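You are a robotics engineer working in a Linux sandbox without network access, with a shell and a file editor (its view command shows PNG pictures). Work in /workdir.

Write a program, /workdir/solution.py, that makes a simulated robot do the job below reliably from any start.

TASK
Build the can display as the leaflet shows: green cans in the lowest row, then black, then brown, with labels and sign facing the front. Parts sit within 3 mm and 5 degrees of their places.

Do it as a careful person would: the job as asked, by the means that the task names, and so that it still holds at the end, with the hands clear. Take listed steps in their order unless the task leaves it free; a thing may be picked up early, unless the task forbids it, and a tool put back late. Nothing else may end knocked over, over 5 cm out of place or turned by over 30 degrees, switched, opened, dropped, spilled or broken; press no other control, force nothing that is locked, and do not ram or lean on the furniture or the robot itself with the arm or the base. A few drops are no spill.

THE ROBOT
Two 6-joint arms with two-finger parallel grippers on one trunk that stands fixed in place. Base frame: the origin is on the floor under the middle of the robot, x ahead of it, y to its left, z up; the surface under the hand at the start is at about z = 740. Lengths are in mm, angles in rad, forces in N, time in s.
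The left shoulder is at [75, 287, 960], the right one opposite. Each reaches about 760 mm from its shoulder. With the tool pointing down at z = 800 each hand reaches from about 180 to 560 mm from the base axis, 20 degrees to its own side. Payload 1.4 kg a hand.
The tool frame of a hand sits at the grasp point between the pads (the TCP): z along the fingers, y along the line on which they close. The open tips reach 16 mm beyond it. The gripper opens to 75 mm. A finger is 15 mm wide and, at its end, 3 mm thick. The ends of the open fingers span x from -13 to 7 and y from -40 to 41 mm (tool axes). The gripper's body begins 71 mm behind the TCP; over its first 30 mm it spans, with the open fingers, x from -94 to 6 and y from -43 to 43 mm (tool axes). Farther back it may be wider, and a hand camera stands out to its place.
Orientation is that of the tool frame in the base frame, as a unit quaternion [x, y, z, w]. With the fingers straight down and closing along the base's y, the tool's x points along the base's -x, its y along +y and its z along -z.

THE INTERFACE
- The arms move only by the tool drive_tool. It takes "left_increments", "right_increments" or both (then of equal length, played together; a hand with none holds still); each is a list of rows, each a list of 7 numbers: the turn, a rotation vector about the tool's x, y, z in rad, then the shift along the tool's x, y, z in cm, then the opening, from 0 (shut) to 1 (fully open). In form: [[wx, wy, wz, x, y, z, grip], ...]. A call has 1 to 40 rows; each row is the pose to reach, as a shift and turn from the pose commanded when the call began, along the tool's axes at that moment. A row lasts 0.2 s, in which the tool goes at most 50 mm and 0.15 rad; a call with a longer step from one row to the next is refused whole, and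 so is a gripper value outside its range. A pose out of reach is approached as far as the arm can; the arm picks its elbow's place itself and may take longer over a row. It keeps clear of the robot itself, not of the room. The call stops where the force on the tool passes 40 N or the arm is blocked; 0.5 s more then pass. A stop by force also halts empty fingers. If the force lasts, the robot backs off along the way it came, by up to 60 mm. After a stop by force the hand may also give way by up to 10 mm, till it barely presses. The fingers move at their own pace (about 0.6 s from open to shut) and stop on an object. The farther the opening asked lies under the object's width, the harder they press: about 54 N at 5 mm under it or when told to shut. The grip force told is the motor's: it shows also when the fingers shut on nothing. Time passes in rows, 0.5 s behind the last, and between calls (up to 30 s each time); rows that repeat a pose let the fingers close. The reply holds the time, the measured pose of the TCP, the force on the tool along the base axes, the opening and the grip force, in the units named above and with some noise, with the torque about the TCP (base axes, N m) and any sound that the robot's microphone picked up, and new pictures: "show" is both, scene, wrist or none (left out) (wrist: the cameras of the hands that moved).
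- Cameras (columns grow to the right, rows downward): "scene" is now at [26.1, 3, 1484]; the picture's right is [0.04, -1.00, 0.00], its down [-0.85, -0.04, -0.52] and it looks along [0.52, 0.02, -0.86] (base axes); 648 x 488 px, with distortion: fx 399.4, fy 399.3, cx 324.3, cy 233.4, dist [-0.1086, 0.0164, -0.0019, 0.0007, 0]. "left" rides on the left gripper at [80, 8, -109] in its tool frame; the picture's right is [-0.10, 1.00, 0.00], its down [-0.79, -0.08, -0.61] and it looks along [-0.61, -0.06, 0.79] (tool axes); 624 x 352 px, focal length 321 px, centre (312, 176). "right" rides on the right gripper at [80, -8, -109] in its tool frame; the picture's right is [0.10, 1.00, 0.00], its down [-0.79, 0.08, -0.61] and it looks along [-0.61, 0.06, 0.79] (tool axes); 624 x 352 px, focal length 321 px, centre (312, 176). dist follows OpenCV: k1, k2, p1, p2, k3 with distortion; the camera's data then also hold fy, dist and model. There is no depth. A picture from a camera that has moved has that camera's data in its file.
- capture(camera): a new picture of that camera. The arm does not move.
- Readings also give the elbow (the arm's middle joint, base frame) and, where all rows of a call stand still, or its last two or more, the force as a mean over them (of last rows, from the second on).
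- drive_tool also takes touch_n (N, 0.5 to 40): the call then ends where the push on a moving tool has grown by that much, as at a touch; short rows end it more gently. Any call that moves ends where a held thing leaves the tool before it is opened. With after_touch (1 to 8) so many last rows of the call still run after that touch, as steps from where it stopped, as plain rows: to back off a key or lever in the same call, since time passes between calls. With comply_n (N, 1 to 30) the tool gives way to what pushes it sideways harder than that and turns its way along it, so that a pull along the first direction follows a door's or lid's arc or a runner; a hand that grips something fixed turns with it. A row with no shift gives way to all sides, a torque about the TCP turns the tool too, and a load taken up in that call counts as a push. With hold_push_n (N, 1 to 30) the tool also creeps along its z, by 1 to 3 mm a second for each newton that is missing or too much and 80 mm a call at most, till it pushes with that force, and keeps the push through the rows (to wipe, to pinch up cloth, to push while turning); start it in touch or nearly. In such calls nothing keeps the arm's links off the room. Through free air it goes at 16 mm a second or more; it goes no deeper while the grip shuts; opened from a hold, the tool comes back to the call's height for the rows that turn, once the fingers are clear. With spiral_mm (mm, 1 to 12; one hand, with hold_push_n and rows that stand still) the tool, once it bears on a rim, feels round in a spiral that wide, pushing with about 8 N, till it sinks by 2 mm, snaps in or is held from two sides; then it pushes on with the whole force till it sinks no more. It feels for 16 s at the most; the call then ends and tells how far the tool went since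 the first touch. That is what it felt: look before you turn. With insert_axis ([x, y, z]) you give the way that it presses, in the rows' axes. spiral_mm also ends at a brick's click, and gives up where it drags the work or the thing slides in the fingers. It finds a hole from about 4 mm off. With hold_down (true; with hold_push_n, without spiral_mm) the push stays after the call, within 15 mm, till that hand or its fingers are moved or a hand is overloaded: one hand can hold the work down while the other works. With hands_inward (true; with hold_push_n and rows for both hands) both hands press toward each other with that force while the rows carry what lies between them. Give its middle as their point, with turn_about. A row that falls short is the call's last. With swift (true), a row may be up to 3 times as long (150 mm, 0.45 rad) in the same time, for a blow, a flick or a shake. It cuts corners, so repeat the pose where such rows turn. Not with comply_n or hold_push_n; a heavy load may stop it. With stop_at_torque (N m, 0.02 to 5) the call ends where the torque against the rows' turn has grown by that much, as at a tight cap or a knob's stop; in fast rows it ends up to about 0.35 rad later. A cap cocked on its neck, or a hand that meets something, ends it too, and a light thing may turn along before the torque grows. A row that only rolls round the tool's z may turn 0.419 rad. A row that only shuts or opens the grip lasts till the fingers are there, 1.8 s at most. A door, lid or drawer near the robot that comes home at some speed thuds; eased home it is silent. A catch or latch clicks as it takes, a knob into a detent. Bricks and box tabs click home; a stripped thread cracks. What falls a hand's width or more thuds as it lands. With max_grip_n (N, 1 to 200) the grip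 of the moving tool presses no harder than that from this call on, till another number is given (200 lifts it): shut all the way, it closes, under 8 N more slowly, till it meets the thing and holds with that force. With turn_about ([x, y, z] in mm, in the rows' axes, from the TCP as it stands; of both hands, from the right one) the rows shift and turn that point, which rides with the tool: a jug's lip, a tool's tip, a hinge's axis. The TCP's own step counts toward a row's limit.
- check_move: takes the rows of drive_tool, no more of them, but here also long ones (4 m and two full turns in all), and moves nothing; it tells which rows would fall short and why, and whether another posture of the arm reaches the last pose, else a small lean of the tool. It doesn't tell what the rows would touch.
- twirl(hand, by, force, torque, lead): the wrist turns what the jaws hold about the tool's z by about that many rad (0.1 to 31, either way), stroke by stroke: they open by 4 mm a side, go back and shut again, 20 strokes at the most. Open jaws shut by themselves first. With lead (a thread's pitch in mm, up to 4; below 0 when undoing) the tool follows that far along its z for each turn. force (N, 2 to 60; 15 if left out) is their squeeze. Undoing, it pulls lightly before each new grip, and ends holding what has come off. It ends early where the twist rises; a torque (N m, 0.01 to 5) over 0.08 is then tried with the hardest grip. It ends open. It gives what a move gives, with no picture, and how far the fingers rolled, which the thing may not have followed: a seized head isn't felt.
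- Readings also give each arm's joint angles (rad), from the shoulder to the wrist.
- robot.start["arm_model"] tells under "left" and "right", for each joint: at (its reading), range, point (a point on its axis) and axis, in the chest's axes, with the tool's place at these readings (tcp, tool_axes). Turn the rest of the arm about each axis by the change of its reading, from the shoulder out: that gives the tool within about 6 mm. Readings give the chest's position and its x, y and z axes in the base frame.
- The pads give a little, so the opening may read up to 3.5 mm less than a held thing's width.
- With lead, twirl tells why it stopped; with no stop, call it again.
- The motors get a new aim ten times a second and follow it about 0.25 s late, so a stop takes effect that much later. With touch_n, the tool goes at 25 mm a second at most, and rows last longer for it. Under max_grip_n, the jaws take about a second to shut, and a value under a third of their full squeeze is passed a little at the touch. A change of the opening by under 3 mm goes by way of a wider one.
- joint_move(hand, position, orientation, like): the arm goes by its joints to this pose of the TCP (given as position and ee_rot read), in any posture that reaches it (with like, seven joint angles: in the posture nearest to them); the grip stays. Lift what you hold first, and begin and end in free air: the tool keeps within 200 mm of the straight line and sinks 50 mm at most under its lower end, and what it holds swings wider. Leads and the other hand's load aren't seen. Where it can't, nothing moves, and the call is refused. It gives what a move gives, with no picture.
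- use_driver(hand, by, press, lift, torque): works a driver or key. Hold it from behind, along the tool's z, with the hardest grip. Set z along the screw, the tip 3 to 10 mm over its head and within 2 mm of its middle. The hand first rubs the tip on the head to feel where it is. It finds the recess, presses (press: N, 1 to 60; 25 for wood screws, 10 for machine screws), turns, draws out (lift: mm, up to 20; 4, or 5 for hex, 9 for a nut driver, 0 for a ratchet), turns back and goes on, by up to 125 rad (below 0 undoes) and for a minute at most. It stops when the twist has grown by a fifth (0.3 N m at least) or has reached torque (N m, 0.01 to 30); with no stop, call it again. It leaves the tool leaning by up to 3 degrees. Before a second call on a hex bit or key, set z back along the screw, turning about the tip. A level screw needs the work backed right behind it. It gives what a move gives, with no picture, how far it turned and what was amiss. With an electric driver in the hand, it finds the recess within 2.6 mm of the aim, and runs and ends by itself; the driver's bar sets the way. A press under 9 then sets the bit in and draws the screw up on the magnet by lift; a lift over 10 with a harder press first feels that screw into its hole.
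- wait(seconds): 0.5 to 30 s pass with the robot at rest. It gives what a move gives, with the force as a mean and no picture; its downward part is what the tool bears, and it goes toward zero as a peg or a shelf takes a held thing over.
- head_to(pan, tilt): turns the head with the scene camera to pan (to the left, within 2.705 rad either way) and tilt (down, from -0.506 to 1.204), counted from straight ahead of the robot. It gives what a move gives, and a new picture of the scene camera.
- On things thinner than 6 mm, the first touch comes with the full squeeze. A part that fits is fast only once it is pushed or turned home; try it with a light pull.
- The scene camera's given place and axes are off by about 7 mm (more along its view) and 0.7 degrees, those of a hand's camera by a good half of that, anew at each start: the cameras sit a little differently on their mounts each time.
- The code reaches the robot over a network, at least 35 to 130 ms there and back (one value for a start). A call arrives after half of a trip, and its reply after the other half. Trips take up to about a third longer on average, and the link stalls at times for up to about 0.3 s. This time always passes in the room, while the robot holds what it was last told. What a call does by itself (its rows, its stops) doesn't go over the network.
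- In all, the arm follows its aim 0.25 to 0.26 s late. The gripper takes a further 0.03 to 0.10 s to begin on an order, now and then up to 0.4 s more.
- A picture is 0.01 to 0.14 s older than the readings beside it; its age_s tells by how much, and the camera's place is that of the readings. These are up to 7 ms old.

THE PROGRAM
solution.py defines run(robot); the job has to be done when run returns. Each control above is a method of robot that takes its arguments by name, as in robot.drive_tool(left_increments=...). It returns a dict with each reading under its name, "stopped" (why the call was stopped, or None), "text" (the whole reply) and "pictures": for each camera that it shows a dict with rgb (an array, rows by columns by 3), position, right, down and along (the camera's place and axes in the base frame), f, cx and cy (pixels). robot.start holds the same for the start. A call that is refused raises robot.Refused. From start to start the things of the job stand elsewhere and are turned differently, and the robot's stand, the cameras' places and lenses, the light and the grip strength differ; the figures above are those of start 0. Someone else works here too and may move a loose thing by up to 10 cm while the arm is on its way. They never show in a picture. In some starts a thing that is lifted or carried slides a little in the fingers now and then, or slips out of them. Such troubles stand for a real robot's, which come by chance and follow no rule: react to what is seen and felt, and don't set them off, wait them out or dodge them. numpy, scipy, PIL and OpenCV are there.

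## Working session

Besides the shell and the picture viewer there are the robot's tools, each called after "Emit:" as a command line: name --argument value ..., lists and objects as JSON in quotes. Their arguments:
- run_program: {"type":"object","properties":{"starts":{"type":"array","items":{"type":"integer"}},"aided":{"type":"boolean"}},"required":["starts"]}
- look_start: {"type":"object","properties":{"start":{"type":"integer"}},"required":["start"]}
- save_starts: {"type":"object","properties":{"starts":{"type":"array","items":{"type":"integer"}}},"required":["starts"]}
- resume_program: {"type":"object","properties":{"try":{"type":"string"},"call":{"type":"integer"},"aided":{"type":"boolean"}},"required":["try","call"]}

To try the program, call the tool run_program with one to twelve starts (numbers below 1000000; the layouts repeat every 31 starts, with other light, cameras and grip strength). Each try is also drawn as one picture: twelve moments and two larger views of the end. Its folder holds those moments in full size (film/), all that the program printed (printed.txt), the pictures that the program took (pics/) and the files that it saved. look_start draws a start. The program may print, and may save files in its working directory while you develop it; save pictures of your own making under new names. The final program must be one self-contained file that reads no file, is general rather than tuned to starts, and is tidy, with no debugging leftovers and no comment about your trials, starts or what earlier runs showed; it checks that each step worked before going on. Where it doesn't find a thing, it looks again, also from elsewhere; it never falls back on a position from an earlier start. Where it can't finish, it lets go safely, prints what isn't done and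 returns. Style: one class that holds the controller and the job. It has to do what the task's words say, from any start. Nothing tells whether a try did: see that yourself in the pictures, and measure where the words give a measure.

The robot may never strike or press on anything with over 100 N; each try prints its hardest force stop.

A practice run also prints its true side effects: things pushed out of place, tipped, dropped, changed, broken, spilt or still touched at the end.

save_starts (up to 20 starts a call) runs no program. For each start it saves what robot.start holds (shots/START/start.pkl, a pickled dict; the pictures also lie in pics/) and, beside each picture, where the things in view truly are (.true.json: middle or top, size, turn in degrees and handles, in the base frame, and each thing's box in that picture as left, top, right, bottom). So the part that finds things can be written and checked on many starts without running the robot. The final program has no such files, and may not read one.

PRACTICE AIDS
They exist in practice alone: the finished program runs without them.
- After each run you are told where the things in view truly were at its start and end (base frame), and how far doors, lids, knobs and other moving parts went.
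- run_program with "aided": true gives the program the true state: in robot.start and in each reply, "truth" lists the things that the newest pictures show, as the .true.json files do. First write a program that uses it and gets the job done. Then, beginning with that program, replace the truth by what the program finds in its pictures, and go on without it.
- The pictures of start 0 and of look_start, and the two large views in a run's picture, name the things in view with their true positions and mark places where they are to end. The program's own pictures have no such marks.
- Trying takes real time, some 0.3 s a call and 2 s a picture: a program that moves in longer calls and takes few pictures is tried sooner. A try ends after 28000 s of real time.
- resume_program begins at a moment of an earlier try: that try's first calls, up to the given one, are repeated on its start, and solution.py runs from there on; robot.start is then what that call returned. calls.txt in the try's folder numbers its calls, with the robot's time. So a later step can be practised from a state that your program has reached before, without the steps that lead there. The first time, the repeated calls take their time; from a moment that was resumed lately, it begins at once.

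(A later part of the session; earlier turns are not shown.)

```bash
cd /workdir; cat src/e_est.py
```

```text
# ------------------------------------------------------------------ the robot at work

STOCK = {'base': 1, 'long row': 2, 'short row': 1, 'side': 2, 'sign': 1, 'can': 8}
REST_FLOOR = TABLE + 8
FREE, TOPPLED = 1e4, 45 * RAD
SURE_OF_FRONT, SURE_OF_TOP, GOOD_PLAN, ATTEMPTS, TRIES = 0.12, 0.5, 12.0, 14, 12
BASE_SPOT, FACING = (366.0, 0.0), -np.pi / 2
BASE_DRAG, BASE_GYRATION = 6.5, 105.0
UNSEEN_ROOM = [((150, -900, 0), (1000, 900, TABLE + 185)), ((620, -900, 0), (1000, 900, 1200)),
               ((-300, 465, 0), (1000, 900, 2000))]
# Per arm: the place of its root; zero, flex, sag and play of its joints; its camera's mount; the remainder.
ARM_DOUBT = np.array([spread(18, 1.0), [0.03, 0.03, 0.04, 0.08, 0.06, 0.06], [0.15] * 3 + [0.4] * 3,
                      [0.002] * 3 + [0.02] * 3, [0.003] * 6, spread((3, 3, 4.5), 0.3), spread(0.7, 0.17)])
JOINT_DRIFT = np.array([0.02, 0.02, 0.03, 0.1, 0.07, 0.07])
JOLT = np.array([[0.2], [0.15], [0.3], [0.1], [0.5], [0], [3]])
ROOT, ERRORS, MOUNT, SLACK = 0, slice(1, 5), 5, 6


class DisplayBuilder:
    """Keeps a picture of the world, moves the arms in it and builds the display."""

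    def __init__(self, robot):
        self.robot = robot
        self.random = np.random.default_rng(0)
        self.state, self.covariance = np.zeros(0), np.zeros((0, 0))
        self.head = Record(name='scene', slot=self.allot(spread((6, 6, 9), 0.6)))
        self.left, self.right = self.hands = [self.make_hand(name) for name in ('left', 'right')]
        self.parts, self.base, self.backdrop = [], None, None
        self.setbacks, self.shyness = 0, 0.0
        self.room = Record(parent=None, pose=shift(), slot=self.allot(np.zeros(6)), front=175.0, left=450.0,
                           rest=[], solids=solids_of(UNSEEN_ROOM, shift()))
        self.places = make_places()
        self.take_readings(robot.start)

    def make_hand(self, name):
        start = self.robot.start
        arm = arm_geometry(start, name)
        joints = np.array(start[name + '_joint angles'])[JOINTS]
        tool = shift(*arm.root) @ link_frames(arm, joints)[6]
        view = make_view(start['pictures'][name])
        mask_own_hand(view, inverse(tool) @ view.told, FULL_OPENING)
        return Record(name=name, arm=arm, slot=self.allot(ARM_DOUBT.ravel()), joints=joints, aim=joints, command=tool,
                      mount=inverse(tool) @ view.told, field=Record(mask=view.mask, focal=view.focal, centre=view.centre),
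                      grip=FULL_OPENING, lag=np.zeros(6),
                      way=np.full(6, STILL), lags=FRICTION_LAG.copy(), side=1 if name == 'left' else -1, held=None)

    # ---- what is believed about arms, cameras and parts

    def allot(self, doubt):
        first = len(self.state)
        self.state = np.concatenate([self.state, np.zeros(len(doubt))])
        self.covariance = np.pad(self.covariance, (0, len(doubt)))
        self.covariance[first:, first:] = np.diag(np.square(doubt))
        return np.arange(first, len(self.state))

    def errors(self, hand):
        return self.state[hand.slot].reshape(-1, 6)

    def true_joints(self, hand):
        terms = error_terms(hand.arm, hand.joints, hand.joints - hand.aim)
        return hand.joints + (terms * self.errors(hand)[ERRORS]).sum(axis=0)

    def root(self, hand):
        return shift(*hand.arm.root) @ nudge(self.errors(hand)[ROOT])

    def links(self, hand, joints):
        frames = self.root(hand) @ link_frames(hand.arm, joints)
        frames[..., 6, :, :] = frames[..., 6, :, :] @ nudge(self.errors(hand)[SLACK])
        return frames

    def frame(self, thing):
        """The true pose of a hand, a view or a part, and its nudge per change of the state."""
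        rates = np.zeros((6, len(self.state)))
        if thing is None:
            return shift(), rates
        if hasattr(thing, 'arm'):
            frames = self.links(thing, self.true_joints(thing))
            tool = frames[6]
            axes, pivots = joint_axes(thing.arm, frames)
            twists = np.c_[np.cross(axes, tool[:3, 3] - pivots) @ tool[:3, :3], axes @ tool[:3, :3]].T
            terms = error_terms(thing.arm, thing.joints, thing.joints - thing.aim)
            rates[:, thing.slot] = np.hstack([adjoint(inverse(tool) @ self.root(thing)),
                                              *(twists * term for term in terms), np.zeros((6, 6)), np.eye(6)])
            return tool, rates
        local = thing.pose @ nudge(self.state[thing.slot])
        outer, rates = self.frame(thing.parent)
        rates = adjoint(inverse(local)) @ rates
        rates[:, thing.slot] += np.eye(6)
        return outer @ local, rates

    def where(self, thing):
        return self.frame(thing)[0]

    def relation(self, viewer, thing):
        """The pose of a thing as seen from another, and its nudge per change of the state."""
        (a, a_rates), (b, b_rates) = self.frame(viewer), self.frame(thing)
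        seen = inverse(a) @ b
        return seen, b_rates - adjoint(inverse(seen)) @ a_rates

    def doubt(self, viewer, thing):
        rates = self.relation(viewer, thing)[1]
        return rates @ self.covariance @ rates.T

    def fuse(self, viewer, thing, seen, information):
        """Takes in a measured pose of a thing: one iterated Kalman update."""
        total = np.zeros(len(self.state))
        for _ in range(3):
            expected, rates = self.relation(viewer, thing)
            cross = self.covariance @ rates.T
            gain = cross @ np.linalg.solve(np.eye(6) + information @ rates @ cross, information)
            step = gain @ (offset(expected, seen) + rates @ total) - total
            self.state, total = self.state + step, total + step
        self.covariance = self.covariance - gain @ cross.T
        self.covariance = (self.covariance + self.covariance.T) / 2
        for part in self.parts:
            part.pose = part.pose @ nudge(self.state[part.slot])
            self.state[part.slot] = 0

    def pin(self, viewer, thing, seen, doubt):
        self.fuse(viewer, thing, seen, np.diag(1 / np.square(doubt)))

    def loosen(self, part, doubt):
        self.covariance[part.slot, part.slot] += np.square(doubt)

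    def restate(self, slot, rates):
        """Lets these numbers of the state stand for this mix of the old ones."""
        self.covariance[slot] = rates @ self.covariance
        self.covariance[:, slot] = self.covariance @ rates.T

    def attach(self, part, parent):
        """Makes a part ride with a hand or another part, or with nothing."""
        part.pose, rates = self.relation(parent, part)
        part.parent = parent
        self.restate(part.slot, rates)

    def put(self, part, parent, t, doubt):
        """Forgets where a part was and takes it to be at t."""
        part.parent, part.pose = parent, t
        self.restate(part.slot, np.zeros((6, len(self.state))))
        self.loosen(part, doubt)

    def turn_belief(self, part, turn):
        """Turns what is believed of a part into a pose in which it has the same outline."""
        part.pose = part.pose @ turn
        self.restate(part.slot, adjoint(inverse(turn)) @ np.eye(len(self.state))[part.slot])

    def take_readings(self, reply):
        for hand in self.hands:
            joints = np.array(reply[hand.name + '_joint angles'])[JOINTS]
            if reply.get('stopped'):
                hand.command = shift(*hand.arm.root) @ link_frames(hand.arm, joints)[6]
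                hand.aim = joints
            kept, slack = np.exp(-norm(joints - hand.joints) / 0.6), hand.slot[-6:]
            self.state[slack] *= kept
            self.restate(slack, kept * np.eye(len(self.state))[slack])
            self.covariance[slack, slack] += (1 - kept ** 2) * ARM_DOUBT[SLACK] ** 2
            swing = np.minimum(np.abs(joints - hand.aim - hand.lag), 0.05)
            self.covariance[hand.slot[6:12], hand.slot[6:12]] += (JOINT_DRIFT * swing) ** 2
            hand.joints, hand.lag, hand.opening = joints, joints - hand.aim, reply[hand.name + '_grip_width']

    def of_kind(self, *kinds):
        return [part for part in self.parts if part.shape.kind in kinds]

    def known(self, *kinds):
        return [part for part in self.of_kind(*kinds) if not part.lost]

    def solids(self, parts):
        return [solid for part in parts for solid in solids_of(part.shape.boxes, self.where(part), part.shape.round)]

    def in_room(self, solids):
        t = self.where(self.room)
        return [(t @ middle, half, is_round) for middle, half, is_round in solids]

    def balls(self, hand):
        return arm_balls(self.links(hand, self.true_joints(hand)), hand.opening)

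    # ---- seeing

    def picture(self, camera):
        """A new view from the head or a hand."""
        view = make_view(self.robot.capture(camera=camera.name)['pictures'][camera.name])
        if camera is self.head:
            view.parent, view.pose, view.slot = None, view.told, camera.slot
            return view
        view.parent, view.pose, view.slot = camera, camera.mount, camera.slot.reshape(-1, 6)[MOUNT]
        if camera.opening > FULL_OPENING - 3 and np.trace(self.doubt(camera, view)[:3, :3]) > 0.5:
            self.match_fingers(view, camera)
        mask_own_hand(view, self.relation(camera, view)[0], camera.opening)
        view.maps.clear()
        return view

    def match_fingers(self, view, hand):
        """Finds how the camera really sits on the hand, from the fingers in its picture."""
        expected = self.relation(view, hand)[0]
        edges = finger_edges(hand.opening)
        edges = edges[project(view, apply(expected, edges[:, 0]))[:, 1] < 255]
        fit = match(view, edges, expected, self.doubt(view, hand), self.random)
        if fit.share > 0.5 and fit.lead > 0.05:
            self.take_fit(view, hand, fit)

    def take_fit(self, view, thing, fit):
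        """Takes in a fit. A hand sees the panel that it holds on edge, which tells nothing of its slip."""
        floor = np.diag(spread(0.1 + norm(fit.pose[:3, 3]) / 1500, 0.1) ** 2)
        if view.parent is not None and thing is view.parent.held and thing.shape.pale:
            floor += np.diag(spread((20, 0, 20), (0, 20, 0)) ** 2)
        self.fuse(view, thing, fit.seen, fit.information @ inverse(np.eye(6) + floor @ fit.information))

    def unhidden(self, view, camera, points, part=None):
        """Which points of the room this view shows. The part that they lie on hides none of them."""
        shown = in_picture(view, apply(inverse(camera), points))
        if shown.any():
            eye, rest = camera[:3, 3], points[shown]
            if not hasattr(view, 'solids'):
                view.solids = [(other, self.solids([other])) for other in self.parts if not other.lost]
                view.balls = [self.balls(hand) for hand in self.hands if hand is not view.parent]
            solids = self.in_room(self.room.rest) + [solid for other, own in view.solids if other is not part for solid in own]
            hidden = behind_solids(eye, rest, solids, -0.3)
            for centres, radii in view.balls:
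                hidden |= behind_balls(eye, rest, centres, radii + 5)
            shown[shown] = ~hidden
        return shown

    def visible_edges(self, view, camera, shape, t, part=None):
        eye = apply(inverse(t), camera[:3, 3])
        edges = facing_edges(shape, eye)
        edges = edges[self.unhidden(view, camera, apply(t, edges[:, 0]), part)]
        if shape.round:
            return edges
        return edges[~behind_solids(eye, edges[:, 0], solids_of(shape.boxes[:3] if shape.pegs else shape.boxes, shift()), -0.6)]

    def fit_part(self, view, part, leeway=0.0):
        """The fit of a part in a view, or None if too little of it is in sight."""
        camera, t = self.where(view), self.where(part)
        edges = self.visible_edges(view, camera, part.shape, t, part)
        if len(edges) < 25:
            return None
        doubt = self.doubt(view, part) + np.diag(spread(0.3, 0.1) ** 2 + leeway ** 2)
        fit = match(view, edges, inverse(camera) @ t, doubt, self.random)
        moved = norm(project(view, apply(fit.pose, edges[:, 0])) - project(view, apply(inverse(camera) @ t, edges[:, 0])))
        if moved.mean() > 6:
            edges = self.visible_edges(view, t @ inverse(fit.pose), part.shape, t, part)
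            if len(edges) < 25:
                return None
            again = refine(view, edges, inverse(camera) @ t, doubt, fit.pose)
            vars(fit).update(vars(again))
        fit.count = len(edges)
        fit.good = fit.share > 0.5 and fit.lead > 0.06 and fit.surprise < 30
        return fit

    def look(self, camera):
        """Takes a picture and brings every part in it up to date. Gives the view."""
        view = self.picture(camera)
        view.seen = []
        self.match_all(view)
        self.match_each(view)
        if len(view.odd) > len(view.seen):
            self.loosen(camera, spread(2, 0.2) if camera is self.head else (ARM_DOUBT * JOLT).ravel())
            self.match_all(view)
            self.match_each(view)
        for part, share in view.odd:
            if part.parent is None:
                standing = part.pose[Z, 3] < REST_FLOOR + 4 and tilt_of(part.pose) < 6 * RAD
                leeway = self.standing_doubt(part.shape, 6, 2.5) if standing else spread(4, 3)
                fit = self.fit_part(view, part, leeway)
                if fit and fit.good and fit.share > max(0.62, min(share + 0.15, 0.75)):
                    self.loosen(part, leeway)
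                    self.take_fit(view, part, fit)
                    view.seen.append(part.number)
        view.missed = [part.number for part, share in view.odd if share < 0.35 and part.number not in view.seen]
        for number in view.missed:
            self.parts[number].misses += 1
        for number in view.seen:
            self.parts[number].misses = 0
            self.read_print(view, self.parts[number])
        return view

    def match_all(self, view):
        """Where the camera's pose is in doubt, finds it from all standing parts at once."""
        parts = [part for part in self.parts if not part.lost and (part.parent is None or part.place)]
        if not parts or np.trace(self.doubt(view, parts[0])[:3, :3]) < 25:
            return
        camera, anchor = self.where(view), self.where(parts[0])
        edges = []
        for part in parts:
            t = self.where(part)
            own, t = self.visible_edges(view, camera, part.shape, t, part), inverse(anchor) @ t
            edges.append(own @ t[:3, :3].T + np.outer(np.eye(5)[0], t[:3, 3]))
        edges = np.vstack(edges)
        if len(edges) > 60:
            fit = match(view, edges, inverse(camera) @ anchor, self.doubt(view, parts[0]), self.random)
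            if fit.share > 0.2 and fit.lead > 0.03:
                middle = shift(*edges[:, 0].mean(axis=0))
                rough = adjoint(middle) * spread(3, 0.8)
                self.fuse(view, parts[0], fit.seen, fit.information @ inverse(np.eye(6) + rough @ rough.T @ fit.information))

    def match_each(self, view):
        """Fits the parts one by one, the best shown first. Those in sight that do not fit are odd."""
        eye = self.where(view)
        waiting = [(len(self.visible_edges(view, eye, part.shape, self.where(part), part)), part.number)
                   for part in self.parts if not part.lost and part.number not in view.seen]
        waiting = [self.parts[i] for count, i in sorted(waiting, reverse=True) if count >= 25]
        for _ in range(2):
            before, view.odd = len(view.seen), []
            for part in waiting:
                fit = self.fit_part(view, part)
                if fit and fit.good:
                    self.take_fit(view, part, fit)
                    view.seen.append(part.number)
                elif fit:
                    view.odd.append((part, fit.share))
            waiting = [part for part in waiting if part.number not in view.seen]
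            if len(view.seen) == before:
                break

    def read_print(self, view, part):
        """Learns from what is printed on a part which way it faces."""
        camera, t = self.where(view), self.where(part)
        scale = view.focal[0] / norm(t[:3, 3] - camera[:3, 3])

        def sample(points, normals, least=0.2):
            points, normals = apply(t, points), normals @ t[:3, :3].T
            facing = (unit(camera[:3, 3] - points) * normals).sum(axis=-1)
            shown = self.unhidden(view, camera, points.reshape(-1, 3), part).reshape(facing.shape)
            colours = np.maximum(colours_at(view, project(view, apply(inverse(camera), points))), 0) + 8
            return colours, shown * np.maximum(facing - least, 0)

        if part.shape.round:
            colours, weights = sample(26.2 * LABEL_NORMALS + LABEL_HEIGHTS[:, None, None] * EZ, LABEL_NORMALS)
            if weights.sum() > 100:
                self.read_label(part, colours, weights, np.sqrt(weights.sum()) * scale / 20)
        elif part.shape.marks is not None and part.front < 2 * SURE_OF_FRONT:
            for sign in (1, -1):
                colours, weights = sample(part.shape.marks * (sign, sign, 1), -sign * EY,
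                                          max(0.2, 1.3 / scale / part.shape.print_size))
                greenness = np.log(colours[:, 1] / colours[:, 0]) - part.shape.plain
                part.front += sign * scale * np.mean(weights * np.clip(greenness / 0.1, -1, 1.5))
            if part.front < 0:
                self.turn_belief(part, spin(Z, np.pi))
                part.front *= -1

    def read_label(self, part, colours, weights, worth):
        """Learns a can's colour, where its label's front is and, after a fall, which end is its top."""
        scores, upended = (max((label_match(colours[::way, ::way], weights[::way, ::way], colour) for colour in ROW_COLOURS), key=np.max)
                           for way in (1, -1))
        part.top += worth * (scores.max() - upended.max())
        if part.top < 0 and part.parent is None and tilt_of(part.pose) > TOPPLED:
            part.top, part.label, part.front = -part.top, 0 * part.label, 0.0
            return self.turn_belief(part, about(part.shape.middle, spin(X, np.pi)))
        turn, lead = lead_of(scores)
        worth *= np.clip(lead / 0.2, 0.2, 1)
        part.tones.append((*label_tones(colours, weights, turn), worth))
        part.label = 0.6 * part.label + worth * scores
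        turn, part.front = lead_of(part.label)
        part.label = np.roll(part.label, -turn)
        self.turn_belief(part, spin(Z, turn * RAD))

    def colour_of(self, can):
        """The three greenest cans are the green ones, and the two brownest of the rest the brown."""
        def tone(part, which):
            tones = np.array(part.tones + [(-0.1, -0.5, 0.01)])
            return np.average(tones[:, which], weights=tones[:, 2])

        cans = sorted(self.of_kind('can'), key=lambda part: -tone(part, 0))
        cans[3:] = sorted(cans[3:], key=lambda part: -tone(part, 1))
        return ('green', 'green', 'green', 'brown', 'brown', 'black', 'black', 'black')[
            [part.number for part in cans].index(can.number)]

    def search(self, view, shape, floor, low, high, most, part=None):
        """Fits of a shape, upright on this floor, in places that no other part takes. The best come first."""
        camera = self.where(view)
        taken = self.solids([other for other in self.parts if other is not part and not other.lost])
        doubt = np.diag(spread((3, 3, 5), (0.5, 0.5, 2)) ** 2)
        fits = []
        for t, merit in candidates(view, camera, shape, floor, low, high, 6 + 2 * most):
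            edges = self.visible_edges(view, camera, shape, t, part)
            if len(edges) >= (30 if shape.round else 60) and np.mean(distances(apply(t, shape.hull), taken) < 1) < 0.1:
                fits.append(match(view, edges, inverse(camera) @ t, doubt, self.random))
                fits[-1].place, fits[-1].merit = t, merit
        return sorted((fit for fit in fits if fit.share > 0.4), key=lambda fit: -fit.merit - 0.3 * fit.share)

    def relief(self, part):
        """For each cell of FLOOR_PLAN, about the height at which a part would come to lie."""
        heights = FLOOR_PLAN[..., Z]
        rest = [(shift(z=-6) @ t, *more) for t, *more in self.in_room(self.room.rest)]
        for t, half, is_round in rest + self.solids([other for other in self.known(*STOCK) if other is not part]):
            under = distances(FLOOR_PLAN + (t[Z, 3] - TABLE) * EZ, [(t, half, is_round)]) < 0
            heights = np.maximum(heights, under * (t[Z, 3] + np.abs(t[Z, :3]) @ half))
        return heights

    def fallen_poses(self, views, part, near, reach):
        """The poses in which a part may have come to lie near another pose, the best shown first."""
        shape, heights, middle = part.shape, self.relief(part), apply(near, part.shape.middle)
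        cameras = [self.where(view) for view in views]

        def maps_for(mm):
            for view, camera in zip(views, cameras):
                blur = mm * view.focal[0] / norm(middle - camera[:3, 3])
                old = edge_maps(self.backdrop, view.mask, blur).clip(0) if view.parent is None else 0
                yield edge_maps(view.image, view.mask, blur) - 0.6 * old

        def settle(t, far, step):
            moves = np.array([*product(*[np.arange(-far, far + 1, step)] * 2, [0])]) + self.random.uniform(-0.5, 0.5, 3) * step
            hull = apply(t, shape.hull[::3])
            moves[:, Z] = (heights[cells_of(hull + moves[:, None])] - hull[:, Z]).max(axis=1)
            merits = sum(merits_of(view, own, shape, inverse(camera) @ t, moves @ camera[:3, :3])
                         for view, own, camera in zip(views, maps, cameras))
            merits -= 3e-4 * norm((apply(t, shape.middle) + moves - middle)[:, :2])
            return Record(merit=merits.max(), pose=shift(*moves[merits.argmax()]) @ t)

        def ranked(trials):
            return sorted(trials, key=lambda trial: -trial.merit)

        grid = 5 if shape.round else 8
        maps = list(maps_for(0.6 * grid))
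        poses = flat(*middle[:2], yaw_of(near)) @ tumbles(shape, self.random) @ shift(*-shape.middle)
        trials = ranked(settle(t, reach, grid) for t in [near, *poses])[:24]
        maps = list(maps_for(2.5))
        for degrees in (4.5, 2.3):
            turns = [about(shape.middle, nudge(self.random.normal(0, spread(0, degrees * (i > 0))))) for i in range(13)]
            trials = ranked(ranked(settle(trial.pose @ turn, 8, 2.7) for turn in turns)[0] for trial in trials)
        return [trial.pose for trial in trials]

    def find_fallen(self, overhead, close, part, near, reach):
        """Looks in two views at once for a part that has fallen near a pose. Gives the best share of hits, and where."""
        best = (0.0, near)
        for t in self.fallen_poses([overhead, close], part, near, reach)[:8]:
            self.suppose(part, t)
            fits = [self.fit_part(view, part) for view in (close, overhead)]
            if fits[0] and fits[0].count > 45:
                best = max(best, ((2 * fits[0].share + (fits[1].share if fits[1] else 0.45)) / 3, t), key=lambda entry: entry[0])
        return best

    def suppose(self, part, t):
        """Takes a fallen part to lie about at t."""
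        doubt = adjoint(shift(*part.shape.middle)) * spread(4, 3)
        self.put(part, None, t, np.zeros(6))
        self.covariance[np.ix_(part.slot, part.slot)] = doubt @ doubt.T

    def discover(self, view):
        """Adds the parts that this view shows and that were not known yet, or were lost."""
        for kind, count in STOCK.items():
            shape, wanted = SHAPES[kind], count - len(self.known(kind))
            floor = REST_FLOOR if shape.pale else TABLE
            for fit in self.search(view, shape, floor, (180, -620), (800, 620), wanted) if wanted else []:
                overlap = np.mean(distances(apply(fit.place, shape.hull), self.solids(self.known(*STOCK))) < 2)
                if len(self.known(kind)) < count and overlap < 0.1:
                    if len(self.of_kind(kind)) < count:
                        self.parts.append(Record(number=len(self.parts), shape=shape, slot=self.allot(np.zeros(6)),
                                                 lost=True, fallen=False, top=FREE, place=None))
                    part = next(part for part in self.of_kind(kind) if part.lost)
                    vars(part).update(lost=False, misses=0, front=0.0, tones=[], label=np.zeros(360))
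                    self.put(part, None, fit.place, self.standing_doubt(shape, 30, 5))
                    self.take_fit(view, part, fit)
        vars(view).pop('solids', None)

    @staticmethod
    def standing_doubt(shape, mm, degrees):
        lean = {'side': (1.5, 0.1), 'sign': (3.0, 0.1)}.get(shape.kind, (0.03, 0.03))
        return spread((mm, mm, 0.2), (*lean, degrees))
```

```bash
cd /workdir; cat src/f_move.py; cat src/c_work.py
```

```text
    # ---- moving an arm

    def joints_for(self, hand, tools):
        """The true joint angles for these poses of the tool, and how far (rad) they keep from the limits."""
        errors = self.errors(hand)
        joints, elbow = solve_arm(hand.arm, inverse(self.root(hand)) @ tools @ inverse(nudge(errors[SLACK])))
        return joints, np.minimum(self.leeway(hand, joints), elbow - LEAST_BEND)

    def leeway(self, hand, joints):
        read = joints - (error_terms(hand.arm, joints, 0.0) * self.errors(hand)[ERRORS]).sum(axis=-2)
        return np.minimum(read - hand.arm.limits[:, 0], hand.arm.limits[:, 1] - read).min(axis=-1) - 0.05

    def load_lag(self, hand, joints, wrench=None):
        """How far the joints give way under what the hand holds and under a force and moment on it."""
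        frames, load = link_frames(hand.arm, joints), np.zeros_like(joints)
        if wrench is not None:
            load += torques(hand.arm, frames, 6, NONE, wrench[..., None, :3])
            load += (joint_axes(hand.arm, frames)[0] * wrench[..., None, 3:]).sum(axis=-1)
        if hand.held is not None:
            shape = hand.held.shape
            load += torques(hand.arm, frames, 6, apply(hand.held.pose, shape.middle), -9.81 * shape.kg * EZ)
        return load / STIFFNESS

    def aims_for(self, hand, path, wrench=None):
        """The commands under which the joints truly take this path, against friction and load.

        A joint is led by its friction while it moves. Till then it is left in the middle of its dead band.
        """
        give = self.load_lag(hand, path, wrench)
        last, hand.way, ways = self.true_joints(hand), np.full(6, STILL), []
        for joints in path - give + self.load_lag(hand, path):
            moves = np.abs(joints - last) > 0.002
            hand.way, last = np.where(moves, joints > last, hand.way), np.where(moves, joints, last)
            ways.append(hand.way)
        lag, read = np.vstack([hand.lags, hand.lags.mean(axis=0)])[np.array(ways), range(6)] + give, path
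        for _ in range(2):
            read = path - (error_terms(hand.arm, read, lag) * self.errors(hand)[ERRORS]).sum(axis=-2)
        return read - lag

    def drive(self, hand, aims, grips=None):
        """Plays joint commands as rows of drive_tool."""
        def tool_at(joints):
            return shift(*hand.arm.root) @ link_frames(hand.arm, joints)[6]

        rows, last, grip = [], hand.aim, hand.grip
        for aim, next_grip in zip(aims, grips or [hand.grip] * len(aims)):
            aim = np.clip(aim, hand.arm.limits[:, 0] + 0.005, hand.arm.limits[:, 1] - 0.005)
            step = offset(tool_at(last), tool_at(aim))
            count = int(max(norm(step[:3]) / 47, norm(step[3:]) / 0.142)) + 1
            rows += [(last + (aim - last) * (i + 1) / count, grip if i + 1 < count else next_grip) for i in range(count)]
            last, grip = aim, next_grip
        for first in range(0, len(rows), 40):
            chunk, increments = rows[first:first + 40], []
            for aim, grip in chunk:
                step = offset(hand.command, tool_at(aim))
                increments.append([float(value) for value in (*step[3:], *step[:3] / 10, grip / FULL_OPENING)])
            reply = self.robot.drive_tool(**{hand.name + '_increments': increments})
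            hand.aim, hand.grip = chunk[-1]
            hand.command = tool_at(hand.aim)
            self.take_readings(reply)
            if reply.get('stopped'):
                raise RuntimeError(f"the {hand.name} arm stopped: {reply['stopped']}")
            if 'out of reach' in reply['text']:
                self.shyness += 6
                self.regain_command(hand, reply)
                raise RuntimeError(f'the {hand.name} arm fell short')

    def regain_command(self, hand, reply):
        """After a row that fell short the commanded pose is unknown, so a known one is set by joint_move."""
        hand.aim, hand.command = hand.joints, shift(*hand.arm.root) @ link_frames(hand.arm, hand.joints)[6]
        for away in (0, 10, 25):
            tool = shift(away, 0, away) @ hand.command
            try:
                moved = self.robot.joint_move(hand=hand.name, position=tool[:3, 3].tolist(),
                                              orientation=Rotation.from_matrix(tool[:3, :3]).as_quat().tolist(),
                                              like=list(reply[hand.name + '_joint angles']))
            except self.robot.Refused:
                continue
            hand.aim, hand.command = solve_arm(hand.arm, shift(*-hand.arm.root) @ tool)[0], tool
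            return self.take_readings(moved)

    def follow(self, hand, path, free=True):
        """Takes the joints along a path, the slow wrist ahead, and lets them come to rest.

        In free air, their lag then tells their friction.
        """
        aims = self.aims_for(hand, np.array(path))
        aims[:-1, 3:] += WRIST_LEAD * np.diff(path, axis=0)[:, 3:]
        moved = np.flatnonzero(hand.way != STILL)
        ways, rest = (hand.way[moved], moved), aims[-1].copy()
        rest[moved] += (hand.lags - hand.lags.mean(axis=0))[ways]
        self.drive(hand, [*aims, *[aims[-1]] * 3, rest])
        if free:
            lag = (hand.joints - aims[-1] - self.load_lag(hand, hand.joints))[moved]
            surprise = np.clip(lag, FRICTION_LAG[ways] - 0.035, FRICTION_LAG[ways] + 0.035) - hand.lags[ways]
            hand.lags[:, moved] += 0.2 * surprise
            hand.lags[ways] += 0.45 * surprise

    def glide(self, hand, tools, step=8.0, free=True):
        """Takes the tool straight from pose to pose, so many mm in a row."""
        way = [self.where(hand)]
        for tool in tools:
            way += between(way[-1], tool, step, step / 130)
        joints, leeway = self.joints_for(hand, np.array(way[1:]))
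        if leeway.min() < -0.25:
            raise RuntimeError(f'the {hand.name} arm cannot reach that far')
        self.follow(hand, joints, free)

    def line_up(self, hand, tool, toe, weights, height=0.0):
        """Brings the tool this high over a pose, so that the shoulder joint alone would lower it through that pose.

        The joints stick and slip, so each correction moves as few of them as will do. Gives the
        joints at the pose, and how far the shoulder joint turns for a mm of descent.
        """
        for attempt in range(9):
            now = self.true_joints(hand)
            tools = self.links(hand, now + np.vstack([np.zeros(6), np.eye(6) / 1000]))[:, 6] @ toe
            miss, *moved = (weights * offset(tool @ toe, t) for t in tools)
            rates, sink = 1000 * (np.array(moved) - miss).T, np.eye(6)[SHOULDER] / 1000 / (tools[0] - tools[1 + SHOULDER])[Z, 3]
            options = []
            for used in product(*[(1,) if joint == SHOULDER else (0, 1) for joint in range(6)]):
                step = -np.linalg.lstsq(rates * used, miss, rcond=None)[0] * used
                scatter = np.delete(rates, Z, axis=0) * used * SCATTER
                options.append((((miss + rates @ step) ** 2).sum() + (scatter ** 2).sum() + 0.1 * sum(used), step))
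            step = min(options, key=lambda option: option[0])[1]
            left = step[SHOULDER] / sink[SHOULDER]
            if abs(left - height) > 4 and attempt < 6:
                path = np.linspace(now, self.joints_for(hand, tool)[0] - height * sink, int(abs(left - height) / 6) + 3)[1:]
            elif np.count_nonzero(step) > 1 and attempt < 8:
                step = np.sign(step) * np.maximum(np.abs(step), 0.0021)
                path = [now + step * (np.arange(6) != SHOULDER)]
            else:
                return now + left * sink, sink
            self.follow(hand, path)

    def press(self, hand, stops, pushes, toe):
        """Moves slowly from posture to posture, while the point toe of the tool comes to push with these forces."""
        stops, pushes = np.vstack([self.true_joints(hand), stops]), np.vstack([NONE, pushes])
        marks = self.marks(hand, stops)
        rows = np.maximum(norm(np.diff(marks, axis=0)).max(axis=1) / 3.5, norm(np.diff(pushes, axis=0)) / 0.35).astype(int) + 1
        path, forces = (np.vstack([[*np.linspace(a, b, count + 1)[1:], b, b] for a, b, count in zip(ends, ends[1:], rows)])
                        for ends in (stops, -pushes))
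        moments = np.cross(self.links(hand, path)[:, 6, :3, :3] @ toe, forces)
        self.drive(hand, self.aims_for(hand, path, np.c_[forces, moments]))

    def set_grip(self, hand, opening):
        """Moves the fingers, after taking the strain out of the joints."""
        if abs(opening - hand.grip) > 0.5:
            self.drive(hand, [hand.joints] * 3, [hand.grip, opening, opening])

    # ---- finding a way

    def obstacles(self, *without):
        """All solids but the table, the parts in a hand and those named."""
        skip = {part.number for part in (*without, *(hand.held for hand in self.hands)) if part is not None}
        trunk = solids_of(TRUNK + np.outer((-1, 1), (self.shyness,) * 3), shift())
        return self.in_room(self.room.solids + self.room.rest) + trunk + self.solids(
            [part for part in self.parts if part.number not in skip and not part.lost])

    def clearance(self, hand, joints, solids, apart=45.0):
        """How far the arm and what it holds keep from the table, the solids and the other arm."""
        frames = self.links(hand, joints)
        centres, radii = arm_balls(frames, hand.opening)
        if hand.held is not None:
            hull = apply(hand.held.pose, hand.held.shape.hull)
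            centres = np.concatenate([centres, apply(frames[:, 6], hull)], axis=1)
            radii = np.concatenate([radii, np.zeros(len(hull))])
        gaps = np.minimum(distances(centres, solids), centres[..., Z] - TABLE)
        other = self.other(hand)
        middles, sizes = self.balls(other)
        middles, sizes = middles[FINGERS - 1::2], sizes[FINGERS - 1::2] + apart + self.shyness
        gaps = np.minimum(gaps, (norm(centres[:, :, None] - middles) - sizes).min(axis=2))
        return (gaps - radii).min(axis=1)

    def other(self, hand):
        return self.left if hand is self.right else self.right

    def route(self, hand, goal, solids):
        """A chain of postures to the goal: short, well clear of everything, and low under a load."""
        wanted = 24 + min(self.unsureness(hand), 20)
        ends = np.array([self.true_joints(hand), goal])
        tools = self.links(hand, np.linspace(*ends, 4))[:, 6]
        lifts = [shift(-back, 0, up) @ tools for up in (15, 40, 80, 130, 200) for back in (0, up / 2, up)]
        lifted, leeway = self.joints_for(hand, np.vstack(lifts))
        shares = self.random.uniform(-0.1, 1.1, (40, 1))
        strays = ends[0] + shares * (ends[1] - ends[0]) + self.random.normal((0, -0.15, 0, 0, 0, 0), 0.25, (40, 6))
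        nodes = np.vstack([lifted[leeway > 0], strays[self.leeway(hand, strays) > 0]])
        nodes = np.vstack([ends, nodes[self.clearance(hand, nodes, solids) > 8]])
        marks, end_gaps = self.marks(hand, nodes), self.clearance(hand, ends, solids)
        lengths = norm(marks[:, None] - marks).max(axis=2) + 100 * np.abs(nodes[:, None] - nodes).max(axis=2)
        high = 1 + np.maximum(marks[:, 0, Z] - TABLE - 100, 0) / (1000 if hand.held is None else 400)
        plain = lengths * (high[:, None] + high) / 2 + 40
        costs, tried = 1.5 * plain, np.zeros(plain.shape, bool)

        def cheapest(table):
            before, chain = dijkstra(table, indices=0, return_predecessors=True)[1], [1]
            while chain[0] > 0:
                chain.insert(0, before[chain[0]])
            return chain if chain[0] == 0 else []

        for _ in range(600):
            chain = cheapest(costs)
            untried = [(a, b) for a, b in zip(chain, chain[1:]) if not tried[a, b]]
            for a, b in untried:
                joints = np.linspace(nodes[a], nodes[b], int(lengths[a, b] / 16) + 3)
                gaps = self.clearance(hand, joints, solids)
                away = norm(self.marks(hand, joints)[:, None] - marks[:2]).max(axis=2)
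                short = np.minimum((end_gaps + away / 4).min(axis=1), wanted) - gaps
                passable = (gaps > np.minimum((end_gaps - 2 + away / 30).min(axis=1), 6)).all()
                costs[a, b] = costs[b, a] = passable * plain[a, b] * (1 + np.mean(np.maximum(short, 0) ** 2) / 10)
                tried[a, b] = tried[b, a] = True
                if not passable:
                    break
            if not untried:
                break
        chain = cheapest(costs * tried)
        if not chain:
            raise RuntimeError(f'no clear way for the {hand.name} arm')
        return nodes[chain]

    def unsureness(self, hand):
        return np.sqrt(np.trace(self.doubt(self.room, hand)[:3, :3]))

    def marks(self, hand, joints):
        """Three points that ride with the tool, to measure how far apart postures are."""
        return apply(self.links(hand, joints)[:, 6], [(0, 0, 0), (90, 0, -110), (0, 90, 0)])

    def travel(self, hand, tool):
        """Takes the tool to a pose by a clear way, gently at each corner and where the way is tight."""
        solids, path = self.obstacles(), []
        chain = self.route(hand, self.joints_for(hand, tool)[0], solids)
        for a, b in zip(chain, chain[1:]):
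            joints = np.linspace(a, b, 25)
            tools = self.links(hand, joints)[:, 6]
            steps = np.array([offset(*pair) for pair in zip(tools, tools[1:])])
            steps = np.maximum(norm(steps[:, :3]), 300 * norm(steps[:, 3:])) + 1e-6
            ramp = np.minimum(np.cumsum(steps), np.cumsum(steps[::-1])[::-1])
            pace = np.clip(self.clearance(hand, joints[1:], solids), 12, 36 if hand.held is None else 30)
            rows = np.append(0, np.cumsum(steps / np.minimum(pace, 6 + 3 * np.sqrt(ramp))))
            shares = np.interp(np.linspace(0, rows[-1], int(rows[-1]) + 2)[1:], rows, np.linspace(0, 1, 25))
            path += [a + (b - a) * share for share in shares]
        self.follow(hand, path)

    def park(self, hand):
        """Brings a hand out of the head's sight and the other arm's way."""
        tool = shift(240, 360 * hand.side, 1080) @ spin(Z, 0.3 * hand.side) @ spin(Y, -0.6) @ DOWN
        if norm(self.where(hand)[:3, 3] - tool[:3, 3]) > 60:
            self.travel(hand, tool)

    def viewpoints(self, hand, middle, apart=45.0):
        """Free poses of a hand from which its camera looks at a point, and its joints there."""
        heading = np.arctan2(*(middle - hand.arm.root)[1::-1])
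        sight = hand.mount[:3, :3] @ unit((0, -0.2, 1))
        tools = np.array([shift(*middle) @ spin(Z, heading + turn * RAD) @ spin(Y, -tilt * RAD) @ DOWN
                          @ shift(*-hand.mount[:3, 3] - far * sight)
                          for turn in range(-100, 101, 20) for tilt in range(-30, 50, 15) for far in (260, 330, 400)])
        joints, leeway = self.joints_for(hand, tools)
        usable = (leeway > 0.05) & (self.clearance(hand, joints, self.obstacles(), apart) > 30 + min(self.unsureness(hand), 25))
        return tools[usable], joints[usable]

    def peek(self, hand, points, normal=None, count=1):
        """Looks at some points through a hand's camera, from where it sees the most of them."""
        (tools, joints), solids = self.viewpoints(hand, points.mean(axis=0)), self.obstacles()
        merits, (centres, radii) = np.zeros(len(tools)), self.balls(self.other(hand))
        for i, camera in enumerate(tools @ hand.mount):
            eye = camera[:3, 3]
            shown = in_picture(hand.field, apply(inverse(camera), points))
            shown &= ~behind_solids(eye, points, solids, -1) & ~behind_balls(eye, points, centres, radii)
            facing = 1.0 if normal is None else np.maximum(unit(eye - points) @ normal - 0.2, 0)
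            merits[i] = np.mean(shown * facing / np.sqrt(norm(eye - points)))
        merits *= self.random.uniform(0.85, 1, len(tools)) / (1 + 0.15 * joints[:, 5] ** 2)
        view = None
        for _ in range(count if merits.any() else 0):
            away = norm(self.marks(hand, joints) - self.marks(hand, hand.joints[None])).max(axis=1)
            best = tools[np.argmax(merits / (1 + away / 1500))]
            self.travel(hand, best)
            view = self.look(hand)
            merits *= np.minimum(norm(tools[:, :3, :3] - best[:3, :3]).max(axis=1), 0.5)
        return view

    def take_post(self, hand, part):
        """Puts a hand where its camera will tell best how a part lies to the base."""
        t, field = self.where(part), Record(parent=hand, **vars(hand.field))
        others = [other for other in self.known(*STOCK) if other is not part and (other is self.base or other.place)]
        known = inverse(4 * self.doubt(self.base, part) + np.diag(spread(1, 0.5) ** 2))

        def information(camera, thing):
            where = self.where(thing)
            edges = self.visible_edges(field, camera, thing.shape, where, thing)
            _, normals, rates = edge_pixels(field, edges, inverse(camera) @ where)
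            rates = np.einsum('ni,nij->nj', normals, rates) @ adjoint(inverse(where) @ t)
            return rates.T @ rates / max(2, len(edges) / 30) * (len(edges) > 30)

        def error(tool):
            own, rest = (inverse(sum(information(tool @ hand.mount, thing) for thing in things) + np.diag(doubt ** -2))
                         for things, doubt in (([part], spread(50, 30)), (others, spread(3, 0.7))))
            return np.diag(inverse(inverse(own + rest) + known)) @ (1, 1, 1, 3000, 8000, 8000)

        tools, joints = self.viewpoints(hand, apply(t, part.shape.middle * (1, 1, 0.5)), 85.0)
        some = self.random.permutation(len(tools))[:50]
        if len(some):
            self.travel(hand, tools[min(some, key=lambda i: error(tools[i]) * (1 + 0.1 * joints[i, 5] ** 2))])


# ------------------------------------------------------------------ where parts go and how they are taken

def make_places():
    """The places of the display in the base's frame, in the leaflet's order."""
    def place(name, kind, t, colour=None):
        return Record(name=name, kind=kind, pose=t, colour=colour, part=None, parent=None)

    floor, rows = BASE_TOP - SLOT_DEPTH, list(zip(('lowest', 'middle', 'top'), ('long row', 'long row', 'short row'), STEPS))
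    places = [place(f'{name} side', 'side', flat(x, 0, np.pi / 2, floor)) for name, x in (('left', -SLOT_X), ('right', SLOT_X))]
    places += [place(f'{name} shelf', kind, shift(0, y, floor + z)) for name, kind, (y, z) in rows]
    places.append(place('sign', 'sign', shift(0, POST_X, floor + POST_TOP - POST_NOTCH - SIGN_NOTCH)))
    for (name, kind, (y, z)), colour in list(zip(rows, ROW_COLOURS))[::-1]:
        places += [place(f'{colour} can {i + 1} of the {name} row', 'can', shift(x, y, floor + z + SHELF_TOP - WELL_DEPTH), colour)
                   for i, x in enumerate(WELLS[kind])]
    return places


def pinches(spots, headings, tilts, width, play, by_tips=False, best_tilt=0):
    """Rows of (tool pose, width, opening, cost). A spot is the TCP, or the lowest point of the tips, and a cost."""
    rows = []
    for (x, y, z, cost), heading, tilt in product(spots, headings, np.array(tilts) * RAD):
        z += (TIP * np.cos(tilt) + 5.5 * abs(np.sin(tilt))) * by_tips
        tool = shift(x, y, z) @ spin(Z, heading * RAD) @ spin(Y, -tilt) @ DOWN
        rows.append((tool, width, min(width + 2 * play, FULL_OPENING), cost + (8 if best_tilt else 2) * (tilt - best_tilt * RAD) ** 2))
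    return rows


def make_grasps(kind):
    if kind == 'base':
        rows = pinches([(x, y, BASE_TOP - PINCH_DEPTH, abs(y) / 100) for x in (-127.5, 127.5) for y in range(-80, 81, 40)],
                       (90, -90), (10, 20, 30, 40, 50), 15, 3.3, by_tips=True, best_tilt=40)
    elif kind == 'side':
        rows = pinches([(33, 0, 70, 0), (55, 0, 68, 0.7)], (0,), range(20, 66, 5), 9, 14)
        rows += pinches([(93, 0, 140, 3)], (0, 180), range(0, 50, 10), 9, 14)
        for face in (1, -1):
            across_post = pinches([(POST_X, face * z, -1, 3) for z in (115, 140)] + [(POST_X, face * 115, -3, 3.6)],
                                  (90, -90), range(-40, 41, 10), 24, 10, by_tips=True)
            rows += [(spin(X, face * np.pi / 2) @ tool, *rest) for tool, *rest in across_post]
    elif kind == 'sign':
        rows = pinches([(x, 0, 44, abs(x) / 25) for x in range(-80, 81, 20)], (0, 180), range(0, 56, 5), 5, 16)
    elif kind == 'can':
        rows = pinches([(0, 0, 38, 0), (0, 0, 46, 0.8)], range(0, 360, 10), range(0, 51, 10), 53, 11)
        rows += pinches([(0, 0, 32, WEB_COST)], range(0, 360, 15), (-115, -90, -70, -60, -50, -40, 70, 90, 115), 53, 11)
        by_ends = pinches([(0, CAN_TOP / 2, 4, 2 * WEB_COST)], (0, 180), (0,), CAN_TOP, 10)
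        rows += [(spin(Z, turn * RAD) @ STANDING @ tool, *rest) for turn in range(0, 360, 15) for tool, *rest in by_ends]
    else:
        wells = np.array(WELLS[kind])
        rows = pinches([(x, 0, 2.5, abs(x) / 25) for x in (0, 20, -20, 45, -45)], (0, 180), range(-20, 51, 10), 60, 8, by_tips=True)
        rows += pinches([(x, 0, SHELF_TOP - WELL_DEPTH - 1, WEB_COST) for x in (wells[1:] + wells[:-1]) / 2],
                        (90, -90), range(-10, 51, 10), wells[1] - wells[0] - 53.6, 10, by_tips=True)
    return Record(**{key: np.array(column) for key, column in zip(('tools', 'widths', 'openings', 'costs'), zip(*rows))})


WEB_COST, PINCH_DEPTH = 5.0, 12.0
PINCH_WEIGHTS = np.array([0.3, 0.9, 0.3, 20, 10, 20])
GRASPS = {kind: make_grasps(kind) for kind in SHAPES}
HOVER, LIFT = 48.0, 25.0


def backed(tools, far=HOVER):
    """The tool poses from which a grasp is approached: above it and behind it."""
    result = np.array(tools)
    result[..., :3, 3] += far * unit(EZ - result[..., :3, Z])
    return result


def way_in(kind):
    """How a part is worked into its place, which is the origin.

    It comes askew with its toe first, which finds the opening and leads the rest. A step is a pose
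    and a push at the toe. The first is where the part would touch the rim: it is lined up hovering
    over that, and dives a little farther. After each phase of steps the toe must be under a height.
    The weights tell how much each shift and turn matters at the touch.
    """
    def step(at, push=(0, 0, 0), roll=0, pitch=0):
        return shift(*at) @ about(toe, spin(Y, pitch * RAD) @ spin(X, roll * RAD)), push

    def phase(under, *steps):
        return Record(under=under, poses=np.array([t for t, _ in steps]), pushes=np.array([push for _, push in steps], float))

    if kind == 'side':
        toe, top, hover, dive, weights = (-105, 0, 0), SLOT_DEPTH, 10, 4, (0.3, 0.7, 1, 15, 25, 50)
        phases = [phase(top - 3, step((9, 2.3, top), (0, -1.0, 0), 12, -5), step((8, 0, top - 9), (0, -0.6, -0.5), 0, -5)),
                  phase(8.0, step((-1, 0, 3), (-1.0, 0, -0.5), 0, -5), step((-1, 0, 2), (-1.0, 0, -0.5), 0, -1),
                        step((0, 0, -1), (-0.3, 0, -1)))]
    elif kind == 'sign':
        toe, top, hover, dive, weights = (0, 0, 0), POST_NOTCH, 10, 5, (1, 0.5, 1, 15, 70, 80)
        phases = [phase(top + SIGN_NOTCH - 2, step((0, 1.5, top + SIGN_NOTCH), roll=12)),
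                  phase(top - 3, step((0, 2.5, top - 3), roll=12), step((0, 2.5, top - 3), (0, -1.0, -0.5), 12),
                        step((0, 0, top - 9), (0, -0.7, -1), 1)),
                  phase(4.5, step((0, 0, -1), (0, 0, -1)))]
    elif kind == 'can':
        toe, hover, dive, weights = (CAN_RADIUS, 0, 0), 9, 3, (0.5, 0.8, 1, 15, 15, 25)
        phases = [phase(3.5, step((-4, 0, 2), (0.8, 0, 0), pitch=8), step((1, 0, -2), (0.6, 0, -1)), step((0, 0, -2), (0, 0, -1)))]
    else:
        toe, hover, dive, weights = (0, 0, 0), 6, 7, (0.8, 1, 1, 15, 35, 115)
        phases = [phase(PEG_HEIGHT - 0.8, step((0, 0, PEG_HEIGHT))), phase(7.0, step((0, 0, 5), (0, 0, -0.7)), step((0, 0, -1), (0, 0, -1.5)))]
    return Record(toe=toe, hover=hover, dive=dive, weights=np.array(weights), phases=phases, touch=phases[0].poses[0])


WAYS_IN = {kind: way_in(kind) for kind in SHAPES}


def over_place(kind):
    """The pose of a part, seen from its place, at which its way in begins."""
    return shift(0, 0 if kind == 'side' else -14, 22) @ WAYS_IN[kind].touch
```

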